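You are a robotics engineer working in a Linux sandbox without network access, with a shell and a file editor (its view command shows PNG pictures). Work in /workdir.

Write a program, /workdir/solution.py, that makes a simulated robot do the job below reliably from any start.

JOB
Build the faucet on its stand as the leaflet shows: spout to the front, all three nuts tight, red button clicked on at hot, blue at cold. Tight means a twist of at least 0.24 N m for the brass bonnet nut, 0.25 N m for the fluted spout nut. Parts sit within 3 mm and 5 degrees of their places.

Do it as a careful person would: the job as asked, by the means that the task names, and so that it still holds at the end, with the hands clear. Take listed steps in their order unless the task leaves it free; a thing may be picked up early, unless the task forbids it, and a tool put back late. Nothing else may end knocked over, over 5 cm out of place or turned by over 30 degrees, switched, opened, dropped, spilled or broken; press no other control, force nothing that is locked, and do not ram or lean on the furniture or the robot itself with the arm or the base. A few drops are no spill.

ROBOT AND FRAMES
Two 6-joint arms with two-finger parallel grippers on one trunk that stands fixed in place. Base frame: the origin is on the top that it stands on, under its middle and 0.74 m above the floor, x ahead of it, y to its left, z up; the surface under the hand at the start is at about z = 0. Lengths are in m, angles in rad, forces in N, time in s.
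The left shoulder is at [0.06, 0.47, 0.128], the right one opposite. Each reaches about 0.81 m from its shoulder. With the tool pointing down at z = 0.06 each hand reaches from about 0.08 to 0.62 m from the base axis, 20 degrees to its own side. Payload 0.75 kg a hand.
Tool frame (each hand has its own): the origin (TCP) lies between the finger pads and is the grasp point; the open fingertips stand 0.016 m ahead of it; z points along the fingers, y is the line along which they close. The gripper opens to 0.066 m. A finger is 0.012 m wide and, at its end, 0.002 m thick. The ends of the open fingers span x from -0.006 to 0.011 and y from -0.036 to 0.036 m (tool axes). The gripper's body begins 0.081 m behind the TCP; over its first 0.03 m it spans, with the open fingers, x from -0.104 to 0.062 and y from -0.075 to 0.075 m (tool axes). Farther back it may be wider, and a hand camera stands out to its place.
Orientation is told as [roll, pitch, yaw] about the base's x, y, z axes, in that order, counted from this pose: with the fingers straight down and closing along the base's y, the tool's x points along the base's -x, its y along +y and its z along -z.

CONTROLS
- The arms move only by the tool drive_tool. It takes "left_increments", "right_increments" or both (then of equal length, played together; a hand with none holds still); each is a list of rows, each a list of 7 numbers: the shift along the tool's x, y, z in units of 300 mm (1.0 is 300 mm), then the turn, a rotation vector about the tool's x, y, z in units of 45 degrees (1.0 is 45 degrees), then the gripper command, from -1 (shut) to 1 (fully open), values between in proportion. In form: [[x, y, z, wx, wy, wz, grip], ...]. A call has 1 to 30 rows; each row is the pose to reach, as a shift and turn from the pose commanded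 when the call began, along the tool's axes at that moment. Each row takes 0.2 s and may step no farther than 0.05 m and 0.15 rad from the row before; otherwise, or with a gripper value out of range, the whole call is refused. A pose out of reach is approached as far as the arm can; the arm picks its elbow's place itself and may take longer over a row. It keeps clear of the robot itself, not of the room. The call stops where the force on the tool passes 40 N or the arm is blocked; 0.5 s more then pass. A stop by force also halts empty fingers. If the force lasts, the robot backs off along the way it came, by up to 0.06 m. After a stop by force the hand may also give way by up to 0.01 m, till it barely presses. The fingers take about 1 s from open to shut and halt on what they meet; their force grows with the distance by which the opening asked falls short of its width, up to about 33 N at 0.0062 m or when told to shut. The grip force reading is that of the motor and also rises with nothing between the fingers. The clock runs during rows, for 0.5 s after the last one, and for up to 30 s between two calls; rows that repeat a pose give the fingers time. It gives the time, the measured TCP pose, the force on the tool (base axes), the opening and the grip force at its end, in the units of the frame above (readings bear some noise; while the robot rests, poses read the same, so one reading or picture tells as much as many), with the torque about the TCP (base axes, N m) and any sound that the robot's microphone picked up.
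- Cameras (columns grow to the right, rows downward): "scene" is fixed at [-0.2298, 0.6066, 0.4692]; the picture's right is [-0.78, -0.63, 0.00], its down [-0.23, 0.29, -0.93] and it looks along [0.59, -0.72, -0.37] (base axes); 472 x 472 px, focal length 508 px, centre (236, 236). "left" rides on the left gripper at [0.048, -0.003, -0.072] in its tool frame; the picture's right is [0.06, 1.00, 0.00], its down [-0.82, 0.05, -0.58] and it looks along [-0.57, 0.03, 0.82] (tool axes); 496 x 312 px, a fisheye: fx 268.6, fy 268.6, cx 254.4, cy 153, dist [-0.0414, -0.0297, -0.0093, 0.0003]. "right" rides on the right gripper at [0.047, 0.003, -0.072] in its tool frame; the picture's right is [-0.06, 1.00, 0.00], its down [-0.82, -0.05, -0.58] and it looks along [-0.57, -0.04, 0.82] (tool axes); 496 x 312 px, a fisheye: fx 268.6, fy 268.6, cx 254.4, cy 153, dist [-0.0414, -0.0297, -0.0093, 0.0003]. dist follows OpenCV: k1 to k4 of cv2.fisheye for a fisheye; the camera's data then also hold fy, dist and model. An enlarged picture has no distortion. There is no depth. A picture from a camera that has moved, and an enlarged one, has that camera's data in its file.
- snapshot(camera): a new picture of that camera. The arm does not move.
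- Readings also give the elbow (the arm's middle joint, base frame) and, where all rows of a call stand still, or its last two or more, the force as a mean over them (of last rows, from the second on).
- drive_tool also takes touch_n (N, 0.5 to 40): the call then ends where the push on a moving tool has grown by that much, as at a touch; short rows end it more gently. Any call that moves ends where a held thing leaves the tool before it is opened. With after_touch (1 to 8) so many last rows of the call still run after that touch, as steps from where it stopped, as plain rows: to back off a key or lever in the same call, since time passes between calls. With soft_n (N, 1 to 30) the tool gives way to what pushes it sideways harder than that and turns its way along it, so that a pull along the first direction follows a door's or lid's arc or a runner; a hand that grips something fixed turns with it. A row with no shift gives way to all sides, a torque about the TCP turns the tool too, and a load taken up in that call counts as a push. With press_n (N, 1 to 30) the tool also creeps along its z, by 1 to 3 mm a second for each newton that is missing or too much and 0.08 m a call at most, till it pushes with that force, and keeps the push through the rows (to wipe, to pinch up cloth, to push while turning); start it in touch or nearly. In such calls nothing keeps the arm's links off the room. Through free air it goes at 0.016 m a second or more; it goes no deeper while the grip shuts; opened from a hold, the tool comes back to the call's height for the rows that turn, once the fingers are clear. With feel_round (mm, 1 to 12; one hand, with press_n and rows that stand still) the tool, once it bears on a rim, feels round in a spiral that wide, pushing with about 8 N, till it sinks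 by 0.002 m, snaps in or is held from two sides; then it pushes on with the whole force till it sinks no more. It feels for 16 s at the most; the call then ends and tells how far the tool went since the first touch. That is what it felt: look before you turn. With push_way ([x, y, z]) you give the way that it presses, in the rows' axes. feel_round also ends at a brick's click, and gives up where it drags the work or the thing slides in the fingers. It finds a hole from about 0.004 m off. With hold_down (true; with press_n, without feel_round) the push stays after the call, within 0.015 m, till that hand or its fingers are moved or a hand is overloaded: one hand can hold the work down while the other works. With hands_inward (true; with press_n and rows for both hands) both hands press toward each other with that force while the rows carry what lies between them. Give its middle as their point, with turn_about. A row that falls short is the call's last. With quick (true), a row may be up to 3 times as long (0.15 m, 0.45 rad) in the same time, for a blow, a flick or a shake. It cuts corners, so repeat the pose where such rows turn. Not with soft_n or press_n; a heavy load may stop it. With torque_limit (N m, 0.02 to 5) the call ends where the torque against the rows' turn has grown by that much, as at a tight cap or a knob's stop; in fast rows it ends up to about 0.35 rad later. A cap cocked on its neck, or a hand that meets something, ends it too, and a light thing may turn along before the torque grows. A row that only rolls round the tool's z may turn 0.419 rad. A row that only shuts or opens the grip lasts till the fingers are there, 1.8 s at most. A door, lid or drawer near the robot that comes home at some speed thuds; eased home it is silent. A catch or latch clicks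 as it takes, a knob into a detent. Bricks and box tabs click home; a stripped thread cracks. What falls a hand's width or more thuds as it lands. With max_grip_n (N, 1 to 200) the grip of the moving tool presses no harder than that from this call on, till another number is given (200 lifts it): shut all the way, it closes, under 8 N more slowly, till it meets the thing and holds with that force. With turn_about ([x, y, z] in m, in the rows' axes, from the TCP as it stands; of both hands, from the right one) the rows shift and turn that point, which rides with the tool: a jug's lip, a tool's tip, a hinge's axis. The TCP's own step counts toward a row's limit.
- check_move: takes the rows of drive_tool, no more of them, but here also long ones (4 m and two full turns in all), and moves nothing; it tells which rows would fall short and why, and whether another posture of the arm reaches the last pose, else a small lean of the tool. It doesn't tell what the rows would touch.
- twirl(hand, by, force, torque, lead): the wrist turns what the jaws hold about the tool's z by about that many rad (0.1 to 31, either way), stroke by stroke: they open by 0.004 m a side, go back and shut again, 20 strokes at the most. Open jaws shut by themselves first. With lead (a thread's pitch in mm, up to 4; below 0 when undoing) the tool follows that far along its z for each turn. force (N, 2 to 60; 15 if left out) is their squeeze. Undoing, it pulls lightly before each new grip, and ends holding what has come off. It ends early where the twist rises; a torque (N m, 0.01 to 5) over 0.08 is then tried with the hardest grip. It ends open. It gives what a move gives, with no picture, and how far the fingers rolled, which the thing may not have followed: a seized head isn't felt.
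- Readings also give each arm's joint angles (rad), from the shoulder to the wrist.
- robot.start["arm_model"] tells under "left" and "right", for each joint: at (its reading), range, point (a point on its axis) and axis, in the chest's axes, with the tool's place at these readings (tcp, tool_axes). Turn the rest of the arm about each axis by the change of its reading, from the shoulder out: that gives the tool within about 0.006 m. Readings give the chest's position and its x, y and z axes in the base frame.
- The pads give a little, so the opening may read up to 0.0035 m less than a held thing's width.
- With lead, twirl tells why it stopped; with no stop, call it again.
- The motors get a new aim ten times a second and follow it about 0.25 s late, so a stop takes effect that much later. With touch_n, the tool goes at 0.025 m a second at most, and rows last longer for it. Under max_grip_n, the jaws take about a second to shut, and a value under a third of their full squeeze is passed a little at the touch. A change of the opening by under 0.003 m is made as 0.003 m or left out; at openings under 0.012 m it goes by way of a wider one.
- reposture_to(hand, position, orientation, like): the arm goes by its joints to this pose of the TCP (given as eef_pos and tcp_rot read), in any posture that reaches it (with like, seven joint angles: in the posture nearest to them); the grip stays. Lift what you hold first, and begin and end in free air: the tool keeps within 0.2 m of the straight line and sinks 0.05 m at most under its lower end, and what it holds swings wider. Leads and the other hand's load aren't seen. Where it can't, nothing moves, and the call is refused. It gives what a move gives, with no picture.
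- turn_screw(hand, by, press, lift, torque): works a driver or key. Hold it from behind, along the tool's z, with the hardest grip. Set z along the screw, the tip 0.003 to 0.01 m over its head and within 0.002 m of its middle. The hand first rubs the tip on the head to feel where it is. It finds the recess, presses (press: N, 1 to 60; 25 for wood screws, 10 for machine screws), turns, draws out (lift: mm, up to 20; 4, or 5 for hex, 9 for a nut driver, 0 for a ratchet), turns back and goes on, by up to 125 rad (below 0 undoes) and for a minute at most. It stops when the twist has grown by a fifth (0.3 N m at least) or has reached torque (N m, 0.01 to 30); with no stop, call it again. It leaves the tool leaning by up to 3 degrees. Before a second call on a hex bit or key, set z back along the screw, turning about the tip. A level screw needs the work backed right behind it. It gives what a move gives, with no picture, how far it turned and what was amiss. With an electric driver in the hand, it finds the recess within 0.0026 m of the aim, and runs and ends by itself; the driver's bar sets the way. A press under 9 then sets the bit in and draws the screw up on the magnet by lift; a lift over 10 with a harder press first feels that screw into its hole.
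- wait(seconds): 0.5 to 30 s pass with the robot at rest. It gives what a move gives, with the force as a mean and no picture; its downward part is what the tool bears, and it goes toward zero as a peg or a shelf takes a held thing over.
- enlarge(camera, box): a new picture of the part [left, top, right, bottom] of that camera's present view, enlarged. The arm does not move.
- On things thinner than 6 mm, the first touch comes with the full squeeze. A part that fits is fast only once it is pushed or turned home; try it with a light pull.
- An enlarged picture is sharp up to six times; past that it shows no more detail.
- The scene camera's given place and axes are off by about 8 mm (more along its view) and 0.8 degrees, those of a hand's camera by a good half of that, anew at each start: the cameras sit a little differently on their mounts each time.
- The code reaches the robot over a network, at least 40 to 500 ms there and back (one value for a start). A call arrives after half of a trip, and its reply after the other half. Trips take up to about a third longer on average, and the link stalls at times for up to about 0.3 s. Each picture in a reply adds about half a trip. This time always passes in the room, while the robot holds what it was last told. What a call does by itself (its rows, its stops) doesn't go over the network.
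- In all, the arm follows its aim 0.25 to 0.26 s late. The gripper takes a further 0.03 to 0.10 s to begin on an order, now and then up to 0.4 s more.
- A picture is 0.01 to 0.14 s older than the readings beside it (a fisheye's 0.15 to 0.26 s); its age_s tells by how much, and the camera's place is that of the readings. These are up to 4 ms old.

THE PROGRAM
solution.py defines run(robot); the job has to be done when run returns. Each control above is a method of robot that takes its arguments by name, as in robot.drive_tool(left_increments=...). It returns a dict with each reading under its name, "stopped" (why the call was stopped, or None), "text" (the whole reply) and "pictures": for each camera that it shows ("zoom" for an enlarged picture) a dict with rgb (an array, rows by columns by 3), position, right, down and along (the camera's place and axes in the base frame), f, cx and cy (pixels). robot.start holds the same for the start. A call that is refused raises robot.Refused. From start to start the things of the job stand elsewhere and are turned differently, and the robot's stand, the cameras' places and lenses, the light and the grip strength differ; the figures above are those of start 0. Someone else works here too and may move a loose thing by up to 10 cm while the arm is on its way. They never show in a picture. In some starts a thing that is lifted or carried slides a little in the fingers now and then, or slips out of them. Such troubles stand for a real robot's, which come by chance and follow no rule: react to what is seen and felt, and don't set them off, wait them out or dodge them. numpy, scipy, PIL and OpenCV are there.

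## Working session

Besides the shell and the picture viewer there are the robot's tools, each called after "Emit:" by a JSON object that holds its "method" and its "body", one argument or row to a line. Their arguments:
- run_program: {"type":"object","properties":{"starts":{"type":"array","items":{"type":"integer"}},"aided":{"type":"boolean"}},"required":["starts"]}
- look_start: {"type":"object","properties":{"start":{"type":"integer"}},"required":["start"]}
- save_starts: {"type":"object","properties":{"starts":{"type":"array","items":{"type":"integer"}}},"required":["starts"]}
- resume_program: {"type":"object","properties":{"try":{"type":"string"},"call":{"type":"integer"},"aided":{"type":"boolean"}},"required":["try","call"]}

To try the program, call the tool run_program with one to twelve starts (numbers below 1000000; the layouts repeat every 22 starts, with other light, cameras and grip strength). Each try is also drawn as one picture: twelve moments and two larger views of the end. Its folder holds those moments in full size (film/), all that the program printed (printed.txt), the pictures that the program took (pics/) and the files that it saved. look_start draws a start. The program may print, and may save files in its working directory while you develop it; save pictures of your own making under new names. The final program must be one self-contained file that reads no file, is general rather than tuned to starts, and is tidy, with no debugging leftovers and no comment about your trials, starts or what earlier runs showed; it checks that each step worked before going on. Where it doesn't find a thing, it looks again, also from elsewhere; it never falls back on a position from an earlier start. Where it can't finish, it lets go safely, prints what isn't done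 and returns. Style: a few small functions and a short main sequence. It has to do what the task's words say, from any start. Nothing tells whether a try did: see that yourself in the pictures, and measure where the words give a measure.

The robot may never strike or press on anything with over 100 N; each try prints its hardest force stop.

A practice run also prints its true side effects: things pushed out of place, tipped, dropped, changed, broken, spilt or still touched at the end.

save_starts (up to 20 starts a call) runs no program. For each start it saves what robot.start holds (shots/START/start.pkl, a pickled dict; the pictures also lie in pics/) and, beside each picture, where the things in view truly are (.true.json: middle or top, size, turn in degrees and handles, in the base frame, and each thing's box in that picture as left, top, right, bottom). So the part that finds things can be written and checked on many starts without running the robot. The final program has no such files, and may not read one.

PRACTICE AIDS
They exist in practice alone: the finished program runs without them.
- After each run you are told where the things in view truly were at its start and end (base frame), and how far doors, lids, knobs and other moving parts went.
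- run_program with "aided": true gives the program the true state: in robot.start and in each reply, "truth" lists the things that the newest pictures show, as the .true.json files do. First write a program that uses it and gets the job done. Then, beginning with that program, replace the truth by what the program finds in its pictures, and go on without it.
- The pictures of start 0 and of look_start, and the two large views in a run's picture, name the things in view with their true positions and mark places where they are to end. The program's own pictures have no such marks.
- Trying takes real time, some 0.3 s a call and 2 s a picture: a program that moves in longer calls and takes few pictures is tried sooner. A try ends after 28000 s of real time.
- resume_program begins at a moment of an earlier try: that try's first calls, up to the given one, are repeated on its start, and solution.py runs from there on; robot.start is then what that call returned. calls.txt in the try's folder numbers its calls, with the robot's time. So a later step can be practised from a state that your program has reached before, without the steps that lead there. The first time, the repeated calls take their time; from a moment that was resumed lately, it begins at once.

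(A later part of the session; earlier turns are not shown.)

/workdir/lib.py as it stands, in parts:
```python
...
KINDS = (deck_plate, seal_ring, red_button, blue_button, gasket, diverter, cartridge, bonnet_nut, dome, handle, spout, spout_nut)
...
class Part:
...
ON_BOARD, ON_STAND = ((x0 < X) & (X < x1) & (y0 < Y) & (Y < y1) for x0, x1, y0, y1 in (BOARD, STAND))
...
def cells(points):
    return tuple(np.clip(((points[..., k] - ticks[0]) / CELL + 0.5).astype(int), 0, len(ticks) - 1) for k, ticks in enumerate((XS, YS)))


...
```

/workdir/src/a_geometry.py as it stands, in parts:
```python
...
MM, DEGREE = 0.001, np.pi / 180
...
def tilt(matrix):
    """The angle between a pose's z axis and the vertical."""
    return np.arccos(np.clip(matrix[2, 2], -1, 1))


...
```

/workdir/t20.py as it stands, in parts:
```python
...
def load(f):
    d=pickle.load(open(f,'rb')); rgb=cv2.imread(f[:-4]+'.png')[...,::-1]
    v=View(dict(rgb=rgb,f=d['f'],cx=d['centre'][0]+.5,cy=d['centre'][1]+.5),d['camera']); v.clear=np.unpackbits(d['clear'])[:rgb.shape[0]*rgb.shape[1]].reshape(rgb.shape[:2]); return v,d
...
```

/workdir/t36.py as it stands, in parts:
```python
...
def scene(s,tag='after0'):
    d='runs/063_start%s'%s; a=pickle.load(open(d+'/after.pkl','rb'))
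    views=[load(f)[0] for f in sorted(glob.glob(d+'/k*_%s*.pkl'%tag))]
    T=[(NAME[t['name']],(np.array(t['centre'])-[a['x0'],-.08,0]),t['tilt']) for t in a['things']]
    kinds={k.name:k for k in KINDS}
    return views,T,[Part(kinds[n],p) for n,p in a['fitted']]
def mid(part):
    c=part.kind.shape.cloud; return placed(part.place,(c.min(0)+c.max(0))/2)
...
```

```bash
cd /workdir; cat src/g_*
```

```text
# ---------------------------------------------------------------- taking and laying down

SLIDES = np.vstack([lattice(MM, 0.5 * MM, BACK, LEFT) - depth * MM * UP for depth in range(3, 13)])


def sight(hand, part, shifts, swing):
    """A part's pose and how clearly it shows (1 is clear), from a close look; it may be shifted, and its far end swung round.

    If that suits clearly better, a held part has slid down in the fingers.
    """
    shape, held = part.kind.shape, part is hand.load
    place = hand.tool @ part.place if held else part.place
    view = hand.close_up(placed(place, shape.cloud))
    turns = np.zeros((1, 3)) if shape.round and tilt(place) < 1 else lattice(swing / shape.size, MM / shape.size, UP)
    found, clarity = match(view, shape, place, shifts, turns)
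    if part.kind is seal_ring:
        found, share = match_ring(view, found)
        found, clarity = found if share > 0.42 else place, share / 0.7 * seal_ring.clarity
    elif held:
        lower, then = match(view, shape, place, SLIDES, turns)
        if then > 1.1 * clarity: log('   other? %.2f -> %.2f' % (clarity, then), mm(gap(place, lower)))  #D
        if then > 1.25 * max(clarity, 0.7 * part.kind.clarity):
            found, clarity = lower, then
    tag = ('held ' if hand.load else 'pre ' if shifts[:, 0].any() else 'set ') + part.kind.name  #D
    log('  ', tag, keep_fit(view, tag, shape, found, guess=place), brief(found), 'moved', mm(gap(place, found))[[0, 1, 2, 5]], 'c %.2f' % clarity, truth(hand.robot, tag, found), 'slide', (hand.errors[18:20] / MM).round(1))  #D
    return found, clarity / part.kind.clarity


def see_load(hand, tipping=0.6):
    """Looks how the part sits in the fingers; tells whether it shows there, and has tipped by less than so much."""
    place, clarity = sight(hand, hand.load, lattice(3 * MM, 0.5 * MM, BACK, LEFT), 6 * MM)
    step, hand.load.place = gap(hand.tool @ hand.load.place, place), invert(hand.tool) @ place
    return clarity > 0.7 and step[2] > -4 * MM and np.hypot(*step[3:5]) < tipping


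def in_fingers(hand, look=False):
    """Whether the load is still held: a firm grip tells by its width, a light one only by sight."""
    if hand.grip.shut:
        return see_load(hand)
    if look and hand.holding():
        see_load(hand)
    return hand.holding()


def check_grip(hand, look=False):
    if not in_fingers(hand, look):
        raise Trouble(f'the {hand.load.kind.name} is not in the fingers')


def take_hold(hand, part, grip, hold):
    """Brings the open fingers down round a part and grips it; beside a thin part they first feel for the floor."""
    tool = part.place @ hold
    hand.settle(tool, (0.5 if grip.shut else 1.5) * MM)
    if part.cloud()[:, 2].max() < FLOOR[cells(part.place[:3, 3])] + 7 * MM:
        hand.inch(tool, 4)
        hand.follow([hand.angles], 0)
    log('   reach', mm(gap(tool, hand.tool)), hand.force)  #D
    if hand.above(tool) > 2.5 * MM:
        raise Trouble(f'something keeps the fingers from the {part.kind.name}')
    hand.jaws(grip.shut * MM)
    log('   shut', mm(gap(tool, hand.tool))[:3], 'w %.1f' % (hand.width / MM), 'f', hand.reply[hand.side + '_grasp_force'])  #D
    hand.grip, hand.load = grip, Part(part.kind, invert(hand.tool) @ part.place)
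    hand.load.place[1, 3] = invert(hold)[1, 3]
    if not grip.shut:
        check_grip(hand)


def ease_off(hand):
    """Draws a lightly held ring off its peg, along its own axis so that it does not bind; tells whether it comes along."""
    way = np.r_[(hand.tool @ hand.load.place)[:3, 2], 0, 0, 0]
    hand.inch(nudged(hand.tool, 4 * MM * way), 24, way=-1, clear=-np.inf)
    if not see_load(hand, 0.12):
        return False
    hand.move(nudged(hand.tool, 12 * MM * way), pace=2 * MM, press=0)
    return True


def pick_up(bench, carry):
    """Looks at a part closely, grips and raises it. Tells whether it has it, or else has to plan for it anew."""
    hand, part, grip = carry.hand, carry.part, carry.grip
    hand.opening, hand.load, planned = OPEN, None, part.place @ carry.hold
    above = min(part.cloud()[:, 2].max() - planned[2, 3] + 30 * MM, 55 * MM)
    bench.travel(hand, raised(planned, above))
    hand.locate()
    part.place, clarity = sight(hand, part, lattice(6 * MM, 0.5 * MM, BACK, LEFT), 6 * MM)
    tool = part.place @ carry.hold
    if clarity < 0.6 and grip is not RING_BY_WALL:
        raise Trouble(f'the {part.kind.name} is not where it was')
    if np.hypot(*gap(planned, tool)[3:5]) > 0.2:
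        return False
    hand.jaws(grip.approach * MM)
    hand.settle(raised(tool, above - 8 * MM), 1.2 * MM)
    take_hold(hand, part, grip, carry.hold)
    if grip.shut and not ease_off(hand):
        let_go(hand)
        hand.mishaps.append(tool)
        return False
    hand.rise((25 if grip.shut else 40) * MM)
    check_grip(hand)
    bench.loose.remove(part)
    return True


def let_go(hand):
    """Opens the fingers and draws them up clear of the part; returns that."""
    part, hand.load = Part(hand.load.kind, hand.tool @ hand.load.place), None
    hand.follow([hand.angles], 0)
    hand.jaws(hand.grip.release * MM)
    hand.rise(max(part.cloud()[:, 2].max() + 22 * MM - hand.tool[2, 3], 20 * MM))
    return part


def lay_down(bench, hand, goal):
    tool = goal @ invert(hand.load.place)
    bench.travel(hand, raised(tool, 12 * MM))
    check_grip(hand)
    hand.inch(tool, 4, clear=2 * MM)
    part = let_go(hand)
    log('   laid', brief(part.place))  #D
    part.place = pose([*part.place[:2, 3], goal[2, 3]], goal[:3, :3])
    bench.loose.append(part)
    return part


def open_hand(hand):
    if hand.load:
        let_go(hand)
    else:
        hand.jaws(min(hand.width + 8 * MM, OPEN))
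        hand.rise(30 * MM)


def free_hand(bench):
    """After a mishap: lays down what the hand still holds and returns it, else opens the hand and draws it up."""
    hand = bench.busy
    if hand is None:
        return None
    if hand.load and in_fingers(hand):
        part, hold = Part(hand.load.kind, hand.tool @ hand.load.place), invert(hand.load.place)
        rooms, least, best = bench.rooms(part), np.inf, None
        for cost, goal in free_places(bench, part, part.place):
            if cost < least and (total := cost + effort(hand, raised(goal @ hold, 4 * MM), 30 * MM, hand.grip.release * MM, rooms)) < least:
                least, best = total, goal
        if best is not None:
            hand.rise(np.clip(bench.top(part.place) + 5 * MM - part.place[2, 3], 5 * MM, 90 * MM))
            return lay_down(bench, hand, best)
    open_hand(hand)
    return None


# ---------------------------------------------------------------- fitting by touch

TIGHT = 0.45  # N m at the wrist's motor: what the nuts need, the joint's friction and a margin


SEARCH = np.c_[np.r_[np.zeros((2, 3)), circle(1.4 * MM, 0)[[0, 3, 1, 4, 2, 5]]], np.zeros((8, 3))]


def find_way_on(hand, aim, rim):
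    """Sets the held part on the mouth of its post, at the height rim above aim, hopping about until it goes in; gives the aim that fits."""
    for hop, shift in enumerate(SEARCH):
        target = nudged(aim, shift)
        if hop:
            hand.rise(4 * MM, pace=2 * MM)
            hand.settle(raised(target, rim + 5 * MM), 0.6 * MM)
        depth = min(2 * MM, rim)
        hand.inch(raised(target, rim - depth), 4, clear=depth + MM)
        if hand.above(aim) < rim - 1.8 * MM:
            return target
    raise Trouble(f'the {hand.load.kind.name} does not find its way on')


def wiggle(hand, aim, radius):
    """Presses lightly and feels round in a circle, with a slight twist."""
    centre = raised(aim, hand.above(aim) - MM)
    steps = [size * radius * np.array([np.cos(angle), np.sin(angle), 0, 0, 0, 10 * np.sin(2 * angle)])
             for angle, size in zip(np.arange(12) * np.pi / 4, [0.5, *[1] * 9, 0.5, 0])]
    if not hand.follow(hand.path([nudged(centre, step) for step in steps], 1), 5, hand.downward()):
        hand.check_stop()
    log('   wiggle %.1f' % (radius / MM), mm(gap(aim, hand.tool))[:3])  #D


def lower(hand, aim, push, slack):
    """Brings the held part down its post until the hand is at aim or within slack of it, feeling for the way where it is held up."""
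    hand.inch(aim, 4)
    level, tries = hand.above(aim), 0
    while hand.above(aim) > (1.5 * MM if tries < 2 else slack):
        if tries == 4:
            raise Trouble(f'the {hand.load.kind.name} does not go on')
        tries += 1
        wiggle(hand, aim, (0.2 + tries) * MM)
        hand.inch(aim, push)
        if hand.above(aim) < level - 4 * MM:
            level, tries = hand.above(aim), 1


def press_on(bench, part, push, below, spin):
    """Presses on a part's face until it gives no more; tells how far it stands above its place, down to so far below."""
    hand, hold = come_over(bench, part, replace(part.kind.face, spins=np.add.outer((spin, spin + 180), (0, 15, -15, 30, -30)).flat[:]))
    aim = part.place @ hold
    hand.inch(raised(aim, -below), push)
    if hand.above(aim) > 2 * MM and push > 4:
        wiggle(hand, aim, 1.2 * MM)
        hand.inch(raised(aim, -below), push)
    proud = hand.above(aim)
    hand.follow([hand.angles], 0)
    hand.opening = part.kind.face.release * MM
    hand.rise(15 * MM)
    log('   proud %.1f' % (proud / MM))  #D
    return proud


def screw_stroke(hand, rows):
    """Turns the held nut clockwise by two thirds of a turn, pressing lightly; tells whether it got tight on the way."""
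    clockwise = -np.sign(hand.true_forward(hand.angles)[1][5, 5]) * np.eye(6)[5]
    order = hand.angles + hand.lead(hand.angles, hand.downward(), 2) * (clockwise == 0)
    for stretch in np.linspace(0, 240 * DEGREE, rows + 1)[1:].reshape(-1, 30):
        if not hand.send([order + clockwise * angle for angle in stretch], torque_limit=0.12):
            break
    else:
        log('   stroke', brieft(hand.tool), 'w %.1f Mz %.2f' % (hand.width / MM, hand.twist), hand.force)  #D
        return False
    order[5] = hand.angles[5]
    for _ in range(12):
        order = order + clockwise * 3 * DEGREE
        if not hand.send([order] * 2):
            raise Trouble('a nut jams')
        log('    creep', brieft(hand.tool), 'lag %.2f Mz %.2f w %.1f' % ((order - hand.angles) @ clockwise * STIFFNESS[5], hand.twist, hand.width / MM))  #D
        if hand.twist > TIGHT:
            return True
    return False


def tighten(bench, part, seat, brisk=0):
    """Screws a nut down to the height seat, stroke by stroke; the first so many may be brisk."""
    hand, grip = bench.nearest_hand(part.place), part.kind.grip
    first = bearing(hand.arm(part.place)) + 135 * DEGREE
    position, flat = [*part.place[:2, 3], seat + grip.tool(0, 0)[2, 3] + 3 * MM], bearing(part.place[:, 0])
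    hand.opening = grip.release * MM
    for stroke in range(12):
        tool = pose(position, pointing(first + wrapped(flat - first, 60 * DEGREE)))
        if stroke == 0:
            bench.travel(hand, raised(tool, 45 * MM))
            hand.locate()
            hand.settle(raised(tool, 35 * MM), 1.5 * MM)
        else:
            hand.follow([np.r_[hand.angles[:5], hand.angles_for(tool)[5]]], 0, quick=True)
        hand.move(tool, pace=5 * MM)
        hand.jaws(0)
        if not -3 < hand.width / MM - grip.width < 7:
            raise Trouble(f'the fingers missed the {part.kind.name}')
        tight, flat = screw_stroke(hand, 30 if stroke < brisk else 60), bearing(-hand.tool[:, 0])
        hand.follow([hand.angles], 0)
        hand.jaws(grip.release * MM)
        part.place = upright(*position[:2], seat if tight else part.place[2, 3], flat)
        if tight:
            return hand.rise(20 * MM)
    raise Trouble(f'the {part.kind.name} does not get tight')


def skew(bench, part, yaws):
    """Looks how a part is turned on its post; tells how far that is from the nearest of the yaws."""
    hand, middle, size = bench.nearest_hand(part.place), part.cloud().mean(0), part.kind.shape.size
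    for side in (0, 0.6, -0.6):
        hand.opening = OPEN
        over = upright(*middle[:2], 0.19 + size / 5, bearing(hand.arm(part.place)) + side)
        bench.travel(hand, over @ pose([-0.03, 0, 0], pointing(0)))
        hand.locate()
        place, clarity = sight(hand, part, lattice(MM, 0.5 * MM, UP), min(0.8 * size, 50 * MM))
        if clarity > 0.8:
            part.place = upright(*part.place[:3, 3], bearing(place[:, 0]))
            return min((wrapped(bearing(place[:, 0]) - yaw * DEGREE) for yaw in yaws), key=abs)
    raise Trouble(f'the {part.kind.name} does not show on its post')


def swing(bench, part, angle):
    """Turns a part on its post."""
    hand, hold = come_over(bench, part, part.kind.lever)
    take_hold(hand, part, part.kind.lever, hold)
    aim = goal = part.place @ upright(0, 0, 0, angle) @ invert(hand.load.place)
    for _ in range(4):
        hand.move(aim, pace=2 * MM, press=0)
        aim = nudged(aim, 0.8 * gap(hand.tool, goal) * [1, 1, 0, 0, 0, 1])
        log('    swing', mm(gap(goal, hand.tool)), hand.force)  #D
    part.place = upright(*part.place[:3, 3], bearing(let_go(hand).place[:, 0]))
```

```bash
cd /workdir; cat src/h_*; cat dev.py; cat mk.sh; cat full.py; cat x8.py
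```

```text
# ---------------------------------------------------------------- the leaflet's steps

@dataclass(frozen=True)
class Step:
    """A part goes on the post at y. Heights are those of its foot (mm): it meets the post at rim, is carried down to stop
    or within slack of it, and pushed (N) to its seat, where it may click. A nut is then screwed down by its thread.
    A part that a nut will drag round is set ahead of its yaw."""
    kind: Kind
    y: float
    rim: float
    stop: float
    slack: float
    seat: float
    push: float = 4
    thread: float = 0
    clicks: bool = False
    yaws: tuple = tuple(range(0, 360, 15))
    ahead: float = 0

    def place(self, height, yaw=0):
        return upright(0, self.y, height * MM, yaw * DEGREE)


STEPS = (Step(deck_plate, MIDDLE, 118, 42.5, 8, 42.5, yaws=(0, 180)),
         *(Step(cartridge, y, 76, 58, 6, 52, push=32) for y in (COLD, HOT)),
         *(Step(gasket, y, 123.3, 86, 15, 78.6, push=32) for y in (HOT, COLD)),
         *(Step(bonnet_nut, y, 104, 70, 8, 70, thread=7) for y in (COLD, HOT)),
         Step(diverter, MIDDLE, 118.5, 97, 8, 92),
         Step(seal_ring, MIDDLE, 119, 117.5, 4, 56),
         Step(spout, MIDDLE, 118.5, 60, 8, 60, yaws=(180,), ahead=8),
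         Step(seal_ring, MIDDLE, 119, 117.5, 4, 102),
         Step(spout_nut, MIDDLE, 119, 112.3, 4, 112.3, thread=6.3),
         *(Step(dome, y, 89.5, 56, 8, 56) for y in (COLD, HOT)),
         *(Step(handle, y, 121.5, 94, 8, 94, push=12, yaws=(0, 90, 180, 270)) for y in (HOT, COLD)),
         Step(red_button, HOT, 122, 115.3, 3.5, 114, push=32, clicks=True),
         Step(blue_button, COLD, 122, 115.3, 3.5, 114, push=32, clicks=True))
MAY_TURN = {spout_nut: spout, handle: handle, blue_button: handle}


def headroom(bench, step):
    """How far above its stop a part has to come in over the post."""
    return bench.top(step.place(0)) + (9 - step.stop) * MM


def fetch(bench, step):
    """Takes up a part for the step, by way of a free place where it lies askew or where one grip or one hand will not do."""
    if not any(part.kind is step.kind for part in bench.loose):
        survey(bench, step.kind)
    kind, seat, relaid = step.kind, step.place(step.seat), False
    part = min((part for part in bench.loose if part.kind is kind), key=lambda part: np.linalg.norm(gap(part.place, seat)[:2]))
    goals = [(0, step.place(step.stop, yaw + step.ahead)) for yaw in step.yaws]
    for attempt in range(8):
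        askew, grip = kind not in (spout, seal_ring) and 0.05 < tilt(part.place) < 1, kind.grip
        if kind is seal_ring:
            on_peg = part.cloud()[:, 2].min() > FLOOR[cells(part.place[:3, 3])] + 4 * MM
            grip = RING_ON_PEG[attempt] if on_peg else RING_BY_WALL
        carry = None if askew else plan(bench, part, grip, goals, headroom(bench, step), np.inf if relaid else GRAZING)
        if carry and pick_up(bench, carry):
            return carry
        if not carry:
            relay = None if relaid and not askew else plan(bench, part, kind.carry or grip, free_places(bench, part, seat), 30 * MM)
            if not relay:
                raise Trouble(f'the {kind.name} cannot be reached')
            if pick_up(bench, relay):
                part, relaid = lay_down(bench, relay.hand, relay.goal), True
    raise Trouble(f'the {kind.name} does not come along')


def set_on(hand, goal, step, above):
    """Sets the part that the hand holds over its post on that post; returns it as it was let go."""
    hand.locate()
    check_grip(hand, look=True)
    aim = goal @ invert(hand.load.place)
    aim = nudged(aim, OFFSET)  #D
    hand.settle(raised(aim, above), 0.6 * MM)
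    if hand.grip is RING_BY_WALL:
        hand.inch(raised(aim, 3 * MM), 4, clear=0)
    else:
        lower(hand, find_way_on(hand, aim, (step.rim - step.stop) * MM), step.push, step.slack * MM)
    return let_go(hand)


def put_on(bench, carry, step):
    hand, above, bench.near_post = carry.hand, headroom(bench, step), True
    bench.travel(hand, raised(carry.goal, above) @ invert(hand.load.place))
    return set_on(hand, carry.goal, step, above - 3 * MM)


def hanging_ring(bench, step):
    """Looks at the top of the post from two sides; gives the ring that has caught there, or None."""
    top = step.place(step.rim)
    hand = bench.nearest_hand(top)
    for side in (-1.3, 1.3):
        hand.opening = OPEN
        bench.travel(hand, pose(top[:3, 3] + 45 * MM * UP, pointing(bearing(hand.arm(top)) + side)))
        hand.locate()
        view = hand.close_up(placed(top, RING.cloud), 14 * MM)
        place = match_hanging_ring(view)
        log('   hang?', keep_fit(view, 'hang', RING, top if place is None else place), place is not None and brief(place), truth(hand.robot, 'x seal ring', top if place is None else place))  #D
        if place is not None:
            return Part(seal_ring, place)
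    return None


def level_ring(bench, step):
    """For as long as a ring hangs cocked on its post: takes it by its sides, levels it round the diverter and sets it on anew."""
    for _ in range(6):
        ring = hanging_ring(bench, step)
        if ring is None:
            return
        carry = plan(bench, ring, RING_ON_POST, [(0, step.place(step.stop))], 10 * MM)
        if carry is None:
            break
        hand, above = carry.hand, 4.5 * MM
        hover(bench, hand, ring, carry.grip, carry.hold)
        take_hold(hand, ring, carry.grip, carry.hold)
        try:
            hand.settle(raised(carry.goal, above) @ invert(hand.load.place), MM)
            set_on(hand, carry.goal, step, above)
        except Trouble:
            log('  LEVELLING FAILED', traceback.format_exc()[-100:])  #D
            open_hand(hand)
    raise Trouble('the seal ring hangs on the top of its post')


def sits(bench, part, step, snaps):
    """Presses a part home; tells whether it is on its post at all. One that clicks is pressed until more than so many snaps were heard."""
    for spin in (0, 90, 45, 135):
        if step.kind is seal_ring:
            level_ring(bench, step)
        clicked = step.clicks and bench.snaps > snaps
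        proud = press_on(bench, part, 4 if clicked else step.push, step.thread * MM, spin) / MM
        if proud < -1.9 - step.thread:
            return False
        if proud < 2 and (not step.clicks or bench.snaps > snaps or spin == 135):
            return True
    raise Trouble(f'the {part.kind.name} does not go home')


def mount(bench, part, step):
    """Fetches a part and brings it to its seat."""
    snaps = bench.snaps
    left = put_on(bench, fetch(bench, step), step).place
    part.place = step.place(step.seat, bearing(left[:, 0]) / DEGREE)
    if (step.stop > step.seat or abs(left[2, 3] - part.place[2, 3]) > 1.5 * MM) and not sits(bench, part, step, snaps):
        raise Trouble(f'the {part.kind.name} is not on its post')


def do_step(bench, step):
    """Fits one part; after a mishap it frees the hand, finds out where the part has got to, and goes on from there."""
    part, snaps, bench.near_post = Part(step.kind, step.place(step.seat, step.yaws[0])), bench.snaps, False
    for hand in bench.hands:
        hand.mishaps.clear()
    for attempt in range(9):
        try:
            if attempt:
                bench.near_post &= free_hand(bench) is None
                bench.loose = [other for other in bench.loose if other.kind is not step.kind]
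            afresh = not (bench.near_post and sits(bench, part, step, snaps))
            if afresh:
                mount(bench, part, step)
            if step.thread:
                tighten(bench, part, (step.seat - step.thread) * MM, brisk=4 * afresh)
            bench.fitted.append(part)
            return
        except Trouble as trouble:
            print(f'{trouble}; trying again')
            log('  TROUBLE', trouble)  #D
            bench.busy.mishaps.append(bench.busy.tool)
    raise Trouble(f'the {step.kind.name} could not be fitted')


def set_straight(bench, part, step):
    """Turns a fitted part until it shows in line with the stand. A spout that is turned the way in which its nut comes undone
    is taken a little farther, and the nut is tightened again."""
    for _ in range(7):
        try:
            angle = skew(bench, part, step.yaws)
            if abs(angle) < min(2.8 * DEGREE, 3.5 * MM / part.kind.shape.size):
                return
            undoing = part.kind is spout and angle < 0
            swing(bench, part, undoing * 3 * DEGREE - angle)
            if undoing:
                tighten(bench, bench.fitted[-1], bench.fitted[-1].place[2, 3])
        except Trouble as trouble:
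            print(f'{trouble}; trying again')
            log('  TROUBLE', trouble)  #D
            open_hand(bench.busy)
    raise Trouble(f'the {part.kind.name} cannot be set straight')


def assemble(bench):
    find_stand(bench)
    calibrate(bench)
    for step in STEPS:
        checkpoint(bench, step)  #D
        do_step(bench, step)
        for part, earlier in zip(bench.fitted, STEPS):
            if part.kind is MAY_TURN.get(step.kind):
                set_straight(bench, part, earlier)


def run(robot):
    robot = Spy(robot)  #D
    bench = Bench(robot)
    try:
        assemble(bench)
        print('The faucet is built.')
    except (Trouble, robot.Refused) as trouble:
        print(f'Stopped: {trouble}. Not fitted:', ', '.join(step.kind.name for step in STEPS[len(bench.fitted):]) or 'nothing')
        with suppress(Trouble, robot.Refused):
            free_hand(bench)
    with suppress(Trouble, robot.Refused):
        bench.park()


# ---- development aids
import pickle, time, os, resource, traceback
np.set_printoptions(precision=2, suppress=True, linewidth=200)
_LOG = open('dev.log', 'w') if __name__ != 'lib' else None
def log(*a):
    print(*a, file=_LOG, flush=True)
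_N = [0]
def keep(view, tag, **kw):
    _N[0] += 1
    name = 'k%03d_%s' % (_N[0], tag.replace(' ', ''))
    cv2.imwrite(name + '.png', view.rgb[..., ::-1].astype(np.uint8))
    pickle.dump(dict(f=view.f, centre=view.centre, camera=view.camera, clear=np.packbits(view.clear), **kw), open(name + '.pkl', 'wb'))
    return name
def mm(step):
    return np.r_[step[:3] * 1000, np.degrees(step[3:])].round(1)
def brief(p):
    return '(%.1f %.1f %.1f y%.0f t%.1f)' % (*p[:3, 3] * 1000, np.degrees(bearing(p[:, 0] if p[2, 2] > 0.5 else p[:, 2])), np.degrees(tilt(p)))
def brieft(p):
    return '(%.1f %.1f %.1f h%.0f l%.0f)' % (*p[:3, 3] * 1000, np.degrees(bearing(-p[:, 0])), 180 - np.degrees(tilt(p)))

class Spy:
    """Counts calls, logs texts."""
    def __init__(self, robot, n=0):
        self._r, self.n, self.start, self.Refused, self.truth, self.x0 = robot, n, robot.start, robot.Refused, robot.start.get('truth'), None
    def __getattr__(self, name):
        f = getattr(self._r, name)
        def call(**kw):
            r = f(**kw); self.n += 1
            if r.get('truth'): self.truth = r['truth']
            extra = [l for l in r['text'].split('\n') if not l.startswith(('time', 'left_', 'right_', 'chest', 'truth', 'stops so far', 'left joints allow', 'right joints allow')) and name != 'enlarge']
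            if extra: log('   #%d %s:' % (self.n, name), ' | '.join(extra)[:400])
            return r
        return call
def draw(view, shape, place):
    cam = invert(place) @ view.camera
    px = view.pixels(shape.outline(cam[:3, 3])[0], cam)
    im = np.ascontiguousarray(view.rgb.astype(np.uint8)[..., ::-1])
    for p in px[view.shows(px)]: cv2.circle(im, tuple(int(t) for t in np.round(p * 8)), 8, (0, 255, 0), -1, cv2.LINE_AA, 3)
    return im
def keep_fit(view, tag, shape, place, **kw):
    name = keep(view, tag, place=place, **kw); cv2.imwrite('o' + name[1:] + '.jpg', draw(view, shape, place)[::-1, ::-1]); return name[:4]

_NAMES = {'deck plate': 'plate', 'seal ring': 'seal ring', 'red button': 'red', 'blue button': 'blue', 'spout': 'swing', 'spout nut': 'spout nut', 'bonnet nut': 'bonnet'}
def truth(robot, tag, place):
    """The true pose of the nearest such thing, relative to place."""
    if not getattr(robot, 'truth', None): return ''
    name = tag.split(' ', 1)[1]
    things = robot.truth['things'] if isinstance(robot.truth, dict) else robot.truth
    for t in things:
        if 'plate' in t['name'] and robot.x0 is None: robot.x0 = 0.289 if t['centre'][0] < 0.46 else 0.389
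    if robot.x0 is None: return ''
    c = [t for t in things if _NAMES.get(name, name) in t['name']]
    if not c: return 'TRUE none'
    k = next(k for k in KINDS if k.name == name)
    mid = placed(place, (k.shape.cloud.min(0) + k.shape.cloud.max(0)) / 2)
    t = min(c, key=lambda t: np.linalg.norm(np.array(t['centre']) - [robot.x0, -0.08, 0] - mid))
    return 'TRUE d%s z%.0f y%.0f t%.0f' % (((np.array(t['centre']) - [robot.x0, -0.08, 0] - mid) * 1000).round(1), t['foot_top_z'][0] * 1000, t['yaw'] + 90, t['tilt'])

def checkpoint(bench, step):
    i = next(i for i, s in enumerate(STEPS) if s is step); robot = bench.hands[0].robot
    log('== STEP %d %s y=%.0f call %d t=%.0f %s cpu %.0f rss %.0f' % (i, step.kind.name, step.y * 1000, robot.n, max(h.reply['time'] for h in bench.hands), time.strftime('%H:%M:%S'), time.process_time(), resource.getrusage(0).ru_maxrss / 1024))
    parts = lambda ps: [(p.kind.name, p.place) for p in ps]
    hands = [{k: ({a: b for a, b in v.items() if a != 'pictures'} if k == 'reply' else v) for k, v in h.__dict__.items() if k not in ('robot', 'chain', 'grip')} for h in bench.hands]
    pickle.dump(dict(hands=hands, chains=[h.chain.__dict__ for h in bench.hands], loose=parts(bench.loose), fitted=parts(bench.fitted), clutter=bench.clutter.astype(np.float16), busy=bench.busy and bench.busy.side, n=robot.n, x0=robot.x0), open('cp%02d.pkl' % i, 'wb'))

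def restore(robot, path):
    d = pickle.load(open(path, 'rb')); robot = Spy(robot, d['n']); robot.x0 = d['x0']
    bench = Bench.__new__(Bench); hands = []
    for hd, cd in zip(d['hands'], d['chains']):
        h = Hand.__new__(Hand); h.__dict__.update(hd); h.grip = None; h.robot = robot; h.chain = Chain.__new__(Chain); h.chain.__dict__.update(cd); hands.append(h)
    kinds = {k.name: k for k in KINDS}
    bench.hands, bench.clutter = tuple(hands), d['clutter'].astype(float)
    bench.loose, bench.fitted = ([Part(kinds[n], p) for n, p in d[key]] for key in ('loose', 'fitted'))
    bench.busy = next((h for h in hands if h.side == d['busy']), None)
    return bench

_TRACE = open('trace.log', 'w') if __name__ != 'lib' else None
_RAW = open('raw.pkl', 'wb') if __name__ != 'lib' else None
def trace_call(h, batch):
    t = h.tool
    print('#%d %s rows %d' % (h.robot.n, h.side[0], len(batch)), brieft(t), 'F', h.force.round(0), 'w %.1f/%.1f' % (h.width / MM, h.opening / MM), 'lag', ((batch[-1] - h.angles) * 1000).round(0), 'bias', (h.bias * 1000).round(0), 'dq', ((h.angles - getattr(h, '_q', h.angles)) * 1000).round(0), file=_TRACE, flush=True)
    pickle.dump(dict(n=h.robot.n, side=h.side, before=getattr(h, '_q', h.angles), order0=h.order, batch=np.array(batch), angles=h.angles, force=h.force, bias=h.bias, load=h.load and h.load.kind.name, stopped=h.reply['stopped']), _RAW); _RAW.flush()
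    h._q = h.angles

def resume(path, first, last):
    def run(robot):
        bench = restore(robot, '/workdir/runs/%s/cp%02d.pkl' % (path, first))
        for step in STEPS[first:last + 1]:
            checkpoint(bench, step); do_step(bench, step)
            for part, earlier in zip(bench.fitted, STEPS):
                if part.kind is MAY_TURN.get(step.kind): set_straight(bench, part, earlier)
        bench.park()
    return run

# surveys of parallel tries take turns, to keep within this machine's memory
import fcntl, ctypes
_init, _clutter = Survey.__init__, Survey.clutter
def _locked_init(self, views):
    self._lock = open('/tmp/survey%d.lock' % (os.getpid() % 2), 'w'); fcntl.flock(self._lock, fcntl.LOCK_EX); _init(self, views)
def _locked_clutter(self):
    out = _clutter(self)
    for v in self.views: v.grains.clear()
    self.tones = None; ctypes.CDLL('libc.so.6').malloc_trim(0); self._lock.close()
    return out
Survey.__init__, Survey.clutter = _locked_init, _locked_clutter

OFFSET, PEEK = np.zeros(6), False
def true_of(robot, name, near):
    things = robot.truth['things'] if isinstance(robot.truth, dict) else robot.truth
    c = [t for t in things if name in t['name']]
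    if not c: return None
    t = min(c, key=lambda t: np.linalg.norm(np.array(t['centre']) - [robot.x0, -0.08, 0] - near))
    return ((np.array(t['centre']) - [robot.x0, -0.08, 0] - near * [1, 1, 0]) * 1000).round(1), 'yaw', t['yaw'], 'tilt', t['tilt']
def peek(hand, part):
    if not PEEK or not hand.robot.truth or part.kind is not seal_ring: return
    at = part.place[:3, 3] * [1, 1, 0] + 0.115 * UP
    log('   peek', keep(hand.close_up(at + RING.cloud, 8 * MM), 'peek')[:4], true_of(hand.robot, 'ring', at), brieft(hand.tool))
#!/bin/bash
# usage: mk.sh [experiment.py]   dev build;  mk.sh final  strips the lines marked #D
cd /workdir; cat src/[a-z]_*.py dev.py > lib.py
if [ "$1" = final ]; then cat src/[a-z]_*.py | grep -v '#D$' > solution.py; else cat lib.py "$@" > solution.py; fi; python3 -m py_compile solution.py

# dev: the real program, but it gives up early when a step takes too many calls
import traceback
STEP_CALLS, ALL_CALLS = 420, 2000
_checkpoint, _mark = checkpoint, [0]
def checkpoint(bench, step):
    _mark[0] = bench.hands[0].robot.n; _checkpoint(bench, step)
_trace_call = trace_call
def trace_call(h, batch):
    _trace_call(h, batch)
    if h.robot.n - _mark[0] > STEP_CALLS or h.robot.n > ALL_CALLS: raise SystemError('too many calls')
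_run = run
def run(robot):
    try:
        _run(robot)
    except Exception as e:
        log('  CRASH', traceback.format_exc()[-1500:]); print('CRASH', repr(e))
    log('== END', time.strftime('%H:%M:%S'))

# experiment: levelling of cocked rings, the wall grip, and how dropped parts land
_put_on, _set_on, _count = put_on, set_on, [0]
K = int(os.getcwd().split('start')[-1]) if 'start' in os.getcwd() else 0
def set_on(hand, goal, step, above):
    global OFFSET
    OFFSET = np.zeros(6)
    if step.kind is seal_ring:
        _count[0] += 1
        a = K * 1.1 + _count[0] * 2.3
        if _count[0] == 1: OFFSET = (1.7 + 0.35 * (K % 4)) * MM * np.r_[np.cos(a), np.sin(a), 0, 0, 0, 0]
        log('== put', _count[0], mm(OFFSET)[:2])
    return _set_on(hand, goal, step, above)
_trace_call, CAP_CALLS = trace_call, [9999]
def trace_call(h, batch):
    _trace_call(h, batch)
    if h.robot.n > CAP_CALLS[0]: CAP_CALLS[0] = 9999; raise SystemError('too many calls')
_getattr, DROP = Spy.__getattr__, [None]
def _dropping(self, name):
    f = _getattr(self, name)
    def call(**kw):
        if name == 'drive_tool' and DROP[0]:
            hand, share = DROP[0]; rows = kw.get(hand.side + '_increments', [])
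            if len(rows) > 10:
                for row in rows[int(share * len(rows)):]: row[6] = 1.0
                hand.opening, DROP[0] = OPEN, None
        return f(**kw)
    return call
Spy.__getattr__ = _dropping
def tidy_up(bench):
    with suppress(Trouble): open_hand(bench.busy)
def run(robot):
    robot = Spy(robot); bench = Bench(robot); find_stand(bench); calibrate(bench)
    robot.x0 = 0.289 if bench.hands[0].kit[0, 3] < 0.34 else 0.389
    rng = np.random.default_rng(K)
    try:
        CAP_CALLS[0] = 420
        for k in (0, 7): checkpoint(bench, STEPS[k]); do_step(bench, STEPS[k])
        CAP_CALLS[0] = robot.n + 280
        checkpoint(bench, STEPS[8]); do_step(bench, STEPS[8]); log('== DONE')
        CAP_CALLS[0] = robot.n + 280; _count[0] = 10
        checkpoint(bench, STEPS[10])
        for attempt in range(6):
            ring = next(p for p in bench.loose if p.kind is seal_ring)
            relay = plan(bench, ring, replace(seal_ring.grip, shut=38.8 - attempt % 4 / 10), free_places(bench, ring, STEPS[10].place(0)), 30 * MM)
            if pick_up(bench, relay):
                lay_down(bench, relay.hand, relay.goal); log('== LAID'); break
        do_step(bench, replace(STEPS[10], seat=60)); log('== DONE')
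    except Exception as t:
        log('GAVE UP', traceback.format_exc()[-400:]); tidy_up(bench)
    CAP_CALLS[0] = 9999
    for k in (5 + K % 2, 11, 12 + K // 2 % 2, 14 + K % 2, 16 + K // 2 % 2, 3 + K % 2, (1, 2, 9)[K % 3]):
        step = STEPS[k]
        try:
            if not any(p.kind is step.kind for p in bench.loose): continue
            carry = fetch(bench, step); hand = carry.hand; share = rng.uniform(0.25, 0.7)
            goal = raised(carry.goal, headroom(bench, step)) @ invert(hand.load.place)
            DROP[0] = hand, share; log('== DROP', step.kind.name, '%.2f' % share)
            with suppress(Trouble): bench.travel(hand, goal)
            hand.load, DROP[0] = None, None
        except Exception as t:
            log('NO DROP', repr(t)); tidy_up(bench)
    log('== LOOK'); things = {}
    for back, out in ((0, 0), (-0.07, -0.06)):
        for hand in sorted(bench.hands, key=lambda hand: hand is not bench.busy):
            for x, y, inward, lean in VIEWPOINTS:
                with suppress(Trouble):
                    view = bench.look_from(hand, x + back, y + out, 0.19, inward, lean)
                    if view: keep(view, 'after%d' % (back < 0))
                    for t in robot.truth['things'] if isinstance(robot.truth, dict) else robot.truth: things[t['name'], tuple(np.round(t['centre'], 2))] = t
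    pickle.dump(dict(things=list(things.values()), x0=robot.x0, fitted=[(p.kind.name, p.place) for p in bench.fitted]), open('after.pkl', 'wb'))
    checkpoint(bench, STEPS[17])
```

```bash
cd /workdir; cat t43.py; ls /tmp/fallen*; cat ed.py; ls -d runs/063* | tr '\n' ' '
```

```text
# fallen-part finder of src on all dropped kinds
from t36 import *
kinds={k.name:k for k in KINDS}
def olds(s): return [load(f)[0] for f in sorted(glob.glob('runs/063_start%s/k*_wide.pkl'%s))[:14]]
for s in map(int,sys.argv[1:]):
    views,T,fitted=scene(s); seen=Survey(views); loose=[Part(kinds[n],p) for n,p in pickle.load(open('/tmp/first%s.pkl'%s,'rb'))]
    drops=[l.split('DROP ')[1].rsplit(' ',1)[0] for l in open('runs/063_start%d/dev.log'%s) if l.startswith('== DROP')]
    earlier=olds(s); res=[]
    for kind in [kinds[n] for n in drops]+[seal_ring]*(s==61):
        if not kind.tips: continue
        t0=time.time()
        known=[p for p in loose if p.kind is not kind and judge(p,T)=='ok']+fitted
        heights=np.maximum.reduce([FLOOR,LEAFLET,relief(np.vstack([POSTS,*[p.cloud() for p in known]]))])
        support=np.maximum(FLOOR,relief(fitted[0].cloud()))
        out=[]
        for v,seed in seen.lumps(kind,earlier,swollen(heights,2*MM)+(LEAFLET>0)):
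            p,c=seen.lying(kind,seed,support)
            d=min([np.linalg.norm(t[1]-mid(p)) for t in T if t[0] is kind] or [9])/MM
            res.append((kind.name,v,c,p.place))
            out.append('v%.2f c%.2f %s t%.0f'%(v,c,judge(p,T) if d<30 else 'x%s'%(mid(p)/MM).round().astype(int),np.degrees(tilt(p.place))))
        print(s,kind.name,[t[2] for t in T if t[0] is kind],'%.0fs'%(time.time()-t0),'; '.join(out).replace('  ',' ').replace('[ ','['),flush=True)
    pickle.dump(res,open('/tmp/fallen%d.pkl'%s,'wb'))
/tmp/fallen58.pkl
/tmp/fallen59.pkl
/tmp/fallen60.pkl
/tmp/fallen61.pkl
/tmp/fallen62.pkl
/tmp/fallen63.pkl
/tmp/fallen64.pkl
/tmp/fallen66.pkl
/tmp/fallen67.pkl
/tmp/fallen68.pkl
/tmp/fallen69.pkl
/tmp/fallen70.pkl
import re
def sub(path, old, new):
    path = 'src/' + next(f for f in __import__('os').listdir('src') if f[0] == path) if len(path) == 1 else path
    s = open(path).read()
    assert s.count(old) == 1, (path, old, s.count(old))
    open(path, 'w').write(s.replace(old, new))
def fun(path, name, new):
    """Replaces a whole function or method."""
    path = 'src/' + next(f for f in __import__('os').listdir('src') if f[0] == path)
    s = open(path).read()
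    m = list(re.finditer(r'^( *)def %s\(' % name, s, re.M)); assert len(m) == 1, (name, len(m)); m = m[0]
    e = re.compile(r'\n+(?= {0,%d}\S)' % len(m[1])).search(s, m.end())
    open(path, 'w').write(s[:m.start()] + new.strip('\n') + (s[e.start():] if e else '\n'))
runs/063_start58 runs/063_start59 runs/063_start60 runs/063_start61 runs/063_start62 runs/063_start63 runs/063_start64 runs/063_start66 runs/063_start67 runs/063_start68 runs/063_start69 runs/063_start70 
```

```bash
cd /workdir; ./mk.sh; cat t36.py | head -40; cat > t44.py <<'E'
from t36 import *
kinds={k.name:k for k in KINDS}
for s in (58,59,60,61,62,63,64,66,67,68,69,70):
    d=pickle.load(open('runs/063_start%d/after.pkl'%s,'rb'))
    views,T,fitted=scene(s)
    res=pickle.load(open('/tmp/fallen%d.pkl'%s,'rb'))
    for name in dict.fromkeys(r[0] for r in res):
        if name not in ('bonnet nut','dome','cartridge','gasket','handle','seal ring'): continue
        out=[]
        for n,v,c,pl in res:
            if n!=name: continue
            p=Part(kinds[n],pl); dd=min([np.linalg.norm(t[1]-mid(p)) for t in T if t[0] is p.kind] or [9])/MM
            out.append('%s v%.2f c%.2f t%.0f z%.0f%s'%('OK' if dd<8 else 'x',v,c,np.degrees(tilt(pl)),mid(p)[2]/MM,' S' if ON_STAND[cells(mid(p))] else ''))
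        print(s,name,[('%s z%.0f%s'%(t[2],t[1][2]/MM,' S' if ON_STAND[cells(t[1])] else '')) for t in T if t[0].name==name],'|','; '.join(out))
E
python3 t44.py
```

```text
# first-pass finder on the after views, against the truth
import sys,glob,time,pickle; import lib; from lib import *
from t20 import load
Survey.__init__=lib._init; Survey.clutter=lib._clutter
NAME={'chrome deck plate':deck_plate,'spout seal ring':seal_ring,'red index button':red_button,'blue index button':blue_button,'fiber gasket':gasket,'spray diverter':diverter,'valve cartridge':cartridge,'brass bonnet nut':bonnet_nut,'chrome dome':dome,'cross handle':handle,'swing spout':spout}
def scene(s,tag='after0'):
    d='runs/063_start%s'%s; a=pickle.load(open(d+'/after.pkl','rb'))
    views=[load(f)[0] for f in sorted(glob.glob(d+'/k*_%s*.pkl'%tag))]
    T=[(NAME[t['name']],(np.array(t['centre'])-[a['x0'],-.08,0]),t['tilt']) for t in a['things']]
    kinds={k.name:k for k in KINDS}
    return views,T,[Part(kinds[n],p) for n,p in a['fitted']]
def mid(part):
    c=part.kind.shape.cloud; return placed(part.place,(c.min(0)+c.max(0))/2)
def judge(part,T):
    c=[t for t in T if t[0] is part.kind]
    if not c: return '?'
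    t=min(c,key=lambda t:np.linalg.norm(t[1]-mid(part))); e=np.linalg.norm(t[1]-mid(part))/MM; dt=abs(t[2]-np.degrees(tilt(part.place)))
    if part.kind in (gasket,seal_ring): dt=min(dt,abs(180-t[2]-np.degrees(tilt(part.place))))
    return 'ok' if e<4 and dt<10 else 'BAD(e%.0f t%d/%.0f)'%(e,t[2],np.degrees(tilt(part.place)))
if __name__=='__main__':
  for s in sys.argv[1:]:
    views,T,fitted=scene(s); seen=Survey(views); loose=[]; out=[]; t0=time.time()
    free=(LEAFLET==0)&(swollen(relief(POSTS),2*MM)==0)
    for kind in KINDS:
        missing=kind.count-sum(p.kind is kind for p in fitted)
        parts=seen.find(kind,kind.rests,missing,free) if missing else []
        loose+=parts
        out+=['%s %s'%(kind.name,judge(p,T)) for p in parts if judge(p,T) not in ('ok','?')]+['-'+kind.name]*(missing-len(parts))
    pickle.dump([(p.kind.name,p.place) for p in loose],open('/tmp/first%s.pkl'%s,'wb'))
    print(s,'%.0fs'%(time.time()-t0),'; '.join(out),flush=True)
58 bonnet nut ['0 z23', '0 z23'] | OK v0.45 c0.49 t0 z22; x v0.17 c0.27 t106 z84 S; x v0.15 c0.24 t111 z68 S
58 dome ['0 z31', '0 z31'] | OK v0.41 c0.52 t2 z31; x v0.20 c0.41 t102 z77 S; x v0.18 c0.33 t93 z73 S
58 handle ['46 z30', '0 z22'] | x v0.20 c0.14 t84 z35; x v0.18 c0.25 t96 z89 S; x v0.18 c0.14 t91 z32
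58 gasket ['0 z14', '0 z22'] | OK v0.37 c0.59 t2 z13
58 cartridge ['48 z41', '0 z47'] | x v0.29 c0.27 t94 z61 S; x v0.24 c0.23 t40 z45; OK v0.23 c0.41 t48 z40
59 bonnet nut ['180 z23', '0 z23'] | OK v0.40 c0.42 t179 z23; x v0.14 c0.41 t129 z27; x v0.13 c0.30 t89 z69 S
59 handle ['13 z12', '0 z22'] | x v0.32 c0.30 t47 z15; OK v0.24 c0.35 t2 z21; x v0.19 c0.19 t75 z78 S
59 gasket ['0 z22', '40 z21'] | OK v0.30 c0.52 t39 z21
60 bonnet nut ['0 z23', '0 z23'] | OK v0.50 c0.49 t3 z22; x v0.26 c0.31 t97 z21; x v0.22 c0.31 t92 z66 S
60 handle ['180 z22', '0 z22'] | x v0.25 c0.25 t93 z88 S; x v0.24 c0.16 t53 z33; x v0.22 c0.23 t42 z21
60 gasket ['0 z76 S', '0 z22'] | OK v0.30 c0.58 t5 z76 S
60 cartridge ['0 z47', '81 z26'] | OK v0.46 c0.40 t80 z26; x v0.35 c0.27 t126 z24; x v0.34 c0.34 t97 z62 S
61 bonnet nut ['24 z28', '0 z23'] | OK v0.47 c0.43 t25 z28; x v0.17 c0.24 t80 z79 S; x v0.15 c0.25 t111 z87 S
61 dome ['0 z31', '180 z31'] | OK v0.54 c0.56 t178 z30; x v0.30 c0.36 t5 z73 S; x v0.26 c0.36 t9 z68 S
61 handle ['0 z10', '180 z22'] | x v0.47 c0.14 t95 z45; x v0.25 c0.17 t79 z83 S; x v0.23 c0.23 t91 z78 S
61 gasket ['60 z24', '0 z76 S'] | OK v0.29 c0.55 t3 z75 S
61 cartridge ['4 z105 S', '0 z47'] | x v0.27 c0.25 t92 z65 S; OK v0.25 c0.40 t6 z105 S; x v0.20 c0.20 t14 z42
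61 seal ring ['143 z55 S', '0 z58 S'] | x v0.25 c0.33 t80 z64 S; x v0.15 c0.41 t66 z44; x v0.14 c0.35 t96 z70 S
62 bonnet nut ['0 z23', '0 z23'] | OK v0.40 c0.48 t6 z23; x v0.25 c0.32 t129 z15; x v0.17 c0.27 t108 z83 S
62 dome ['90 z37', '0 z31'] | OK v0.45 c0.36 t16 z34; x v0.44 c0.33 t141 z27; x v0.21 c0.38 t98 z78 S
62 handle ['12 z12', '0 z22'] | x v0.38 c0.23 t64 z22; x v0.37 c0.14 t86 z46; x v0.19 c0.21 t79 z74 S
62 gasket ['37 z20', '0 z22'] | x v0.02 c0.41 t34 z37; x v0.01 c0.49 t75 z26; x v0.00 c0.51 t74 z26
63 dome ['180 z31', '0 z31'] | OK v0.44 c0.57 t180 z32; x v0.29 c0.27 t125 z46; x v0.23 c0.35 t101 z75 S
63 handle ['0 z22', '0 z22'] | x v0.38 c0.15 t68 z32; x v0.22 c0.21 t72 z39; OK v0.22 c0.36 t2 z23
63 gasket ['0 z22', '180 z14'] | OK v0.41 c0.62 t0 z13
63 cartridge ['0 z47', '81 z26'] | OK v0.44 c0.38 t80 z27; x v0.25 c0.24 t100 z58 S; x v0.22 c0.32 t109 z69 S
64 bonnet nut ['0 z23', '180 z23'] | OK v0.40 c0.45 t178 z21; x v0.20 c0.32 t111 z81 S; x v0.18 c0.31 t94 z69 S
64 dome ['0 z31', '90 z37'] | OK v0.47 c0.32 t92 z34; x v0.31 c0.40 t101 z76 S; x v0.25 c0.22 t16 z35
64 handle ['31 z26', '0 z22'] | x v0.40 c0.13 t89 z38; x v0.26 c0.23 t83 z83 S; x v0.22 c0.21 t91 z75 S
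64 gasket ['0 z14', '0 z22'] | OK v0.31 c0.59 t1 z13
64 cartridge ['1 z106 S', '0 z47'] | x v0.33 c0.31 t102 z62 S; x v0.29 c0.21 t59 z82 S; x v0.23 c0.30 t106 z66 S
66 bonnet nut ['0 z23', '90 z28'] | OK v0.45 c0.46 t91 z27; x v0.23 c0.27 t69 z70; x v0.14 c0.26 t104 z75 S
66 dome ['0 z31', '0 z31'] | OK v0.35 c0.48 t2 z30; x v0.24 c0.25 t72 z86; x v0.23 c0.35 t99 z74 S
66 handle ['123 z33', '0 z22'] | OK v0.22 c0.23 t60 z32; x v0.21 c0.19 t67 z73 S; x v0.18 c0.20 t68 z59
66 gasket ['0 z58 S', '0 z22'] | OK v0.34 c0.51 t7 z58 S
66 cartridge ['9 z48', '65 z34'] | OK v0.41 c0.39 t61 z34; x v0.23 c0.29 t93 z64 S; x v0.20 c0.31 t98 z61 S
67 bonnet nut ['24 z28', '0 z23'] | OK v0.52 c0.40 t23 z29; x v0.15 c0.31 t91 z66 S; x v0.15 c0.27 t170 z18
67 dome ['180 z31', '0 z31'] | OK v0.37 c0.51 t179 z31; x v0.37 c0.31 t20 z32; x v0.27 c0.41 t101 z74 S
67 handle ['13 z12', '68 z34'] | x v0.32 c0.14 t93 z40; x v0.29 c0.16 t46 z28; x v0.23 c0.22 t97 z75 S
67 gasket ['0 z22', '141 z20'] | x v0.10 c0.35 t67 z16
67 cartridge ['56 z37', '0 z47'] | x v0.35 c0.33 t126 z25; x v0.27 c0.35 t102 z61 S; x v0.25 c0.31 t99 z63 S
68 bonnet nut ['0 z23', '90 z28'] | OK v0.47 c0.46 t93 z28; x v0.24 c0.30 t79 z36; x v0.18 c0.39 t54 z22
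68 dome ['0 z31', '90 z37'] | OK v0.53 c0.32 t31 z40; x v0.45 c0.41 t17 z21; x v0.27 c0.40 t99 z74 S
68 handle ['0 z52 S', '0 z22'] | x v0.45 c0.16 t75 z37; x v0.39 c0.31 t54 z23; x v0.23 c0.23 t94 z76 S
68 gasket ['180 z14', '0 z22'] | OK v0.11 c0.38 t8 z13
69 bonnet nut ['0 z23', '0 z23'] | OK v0.44 c0.44 t11 z21; x v0.19 c0.33 t82 z86 S; x v0.13 c0.24 t8 z83 S
69 dome ['0 z31', '0 z75 S'] | OK v0.36 c0.36 t2 z76 S; x v0.17 c0.38 t101 z76 S; x v0.14 c0.28 t113 z33
69 handle ['8 z11', '180 z22'] | x v0.31 c0.22 t83 z89 S; x v0.15 c0.23 t81 z82 S; OK v0.11 c0.35 t0 z21
69 gasket ['0 z22', '59 z23'] | OK v0.19 c0.43 t57 z22
69 cartridge ['0 z47', '20 z77 S'] | OK v0.38 c0.42 t17 z78 S; x v0.22 c0.23 t154 z93 S; x v0.20 c0.27 t114 z88 S
70 bonnet nut ['0 z23', '0 z23'] | OK v0.44 c0.48 t1 z22; x v0.15 c0.24 t83 z24; x v0.14 c0.26 t101 z85 S
70 dome ['0 z31', '0 z31'] | OK v0.41 c0.52 t2 z30; x v0.24 c0.28 t111 z34; x v0.23 c0.36 t91 z73 S
70 handle ['160 z13', '0 z22'] | OK v0.20 c0.29 t17 z12; x v0.20 c0.24 t92 z77 S; x v0.17 c0.15 t64 z43
70 gasket ['0 z44 S', '0 z22'] | OK v0.35 c0.69 t1 z44 S
70 cartridge ['101 z29', '0 z47'] | OK v0.26 c0.38 t98 z30; x v0.25 c0.24 t39 z53; x v0.21 c0.33 t106 z60 S
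```

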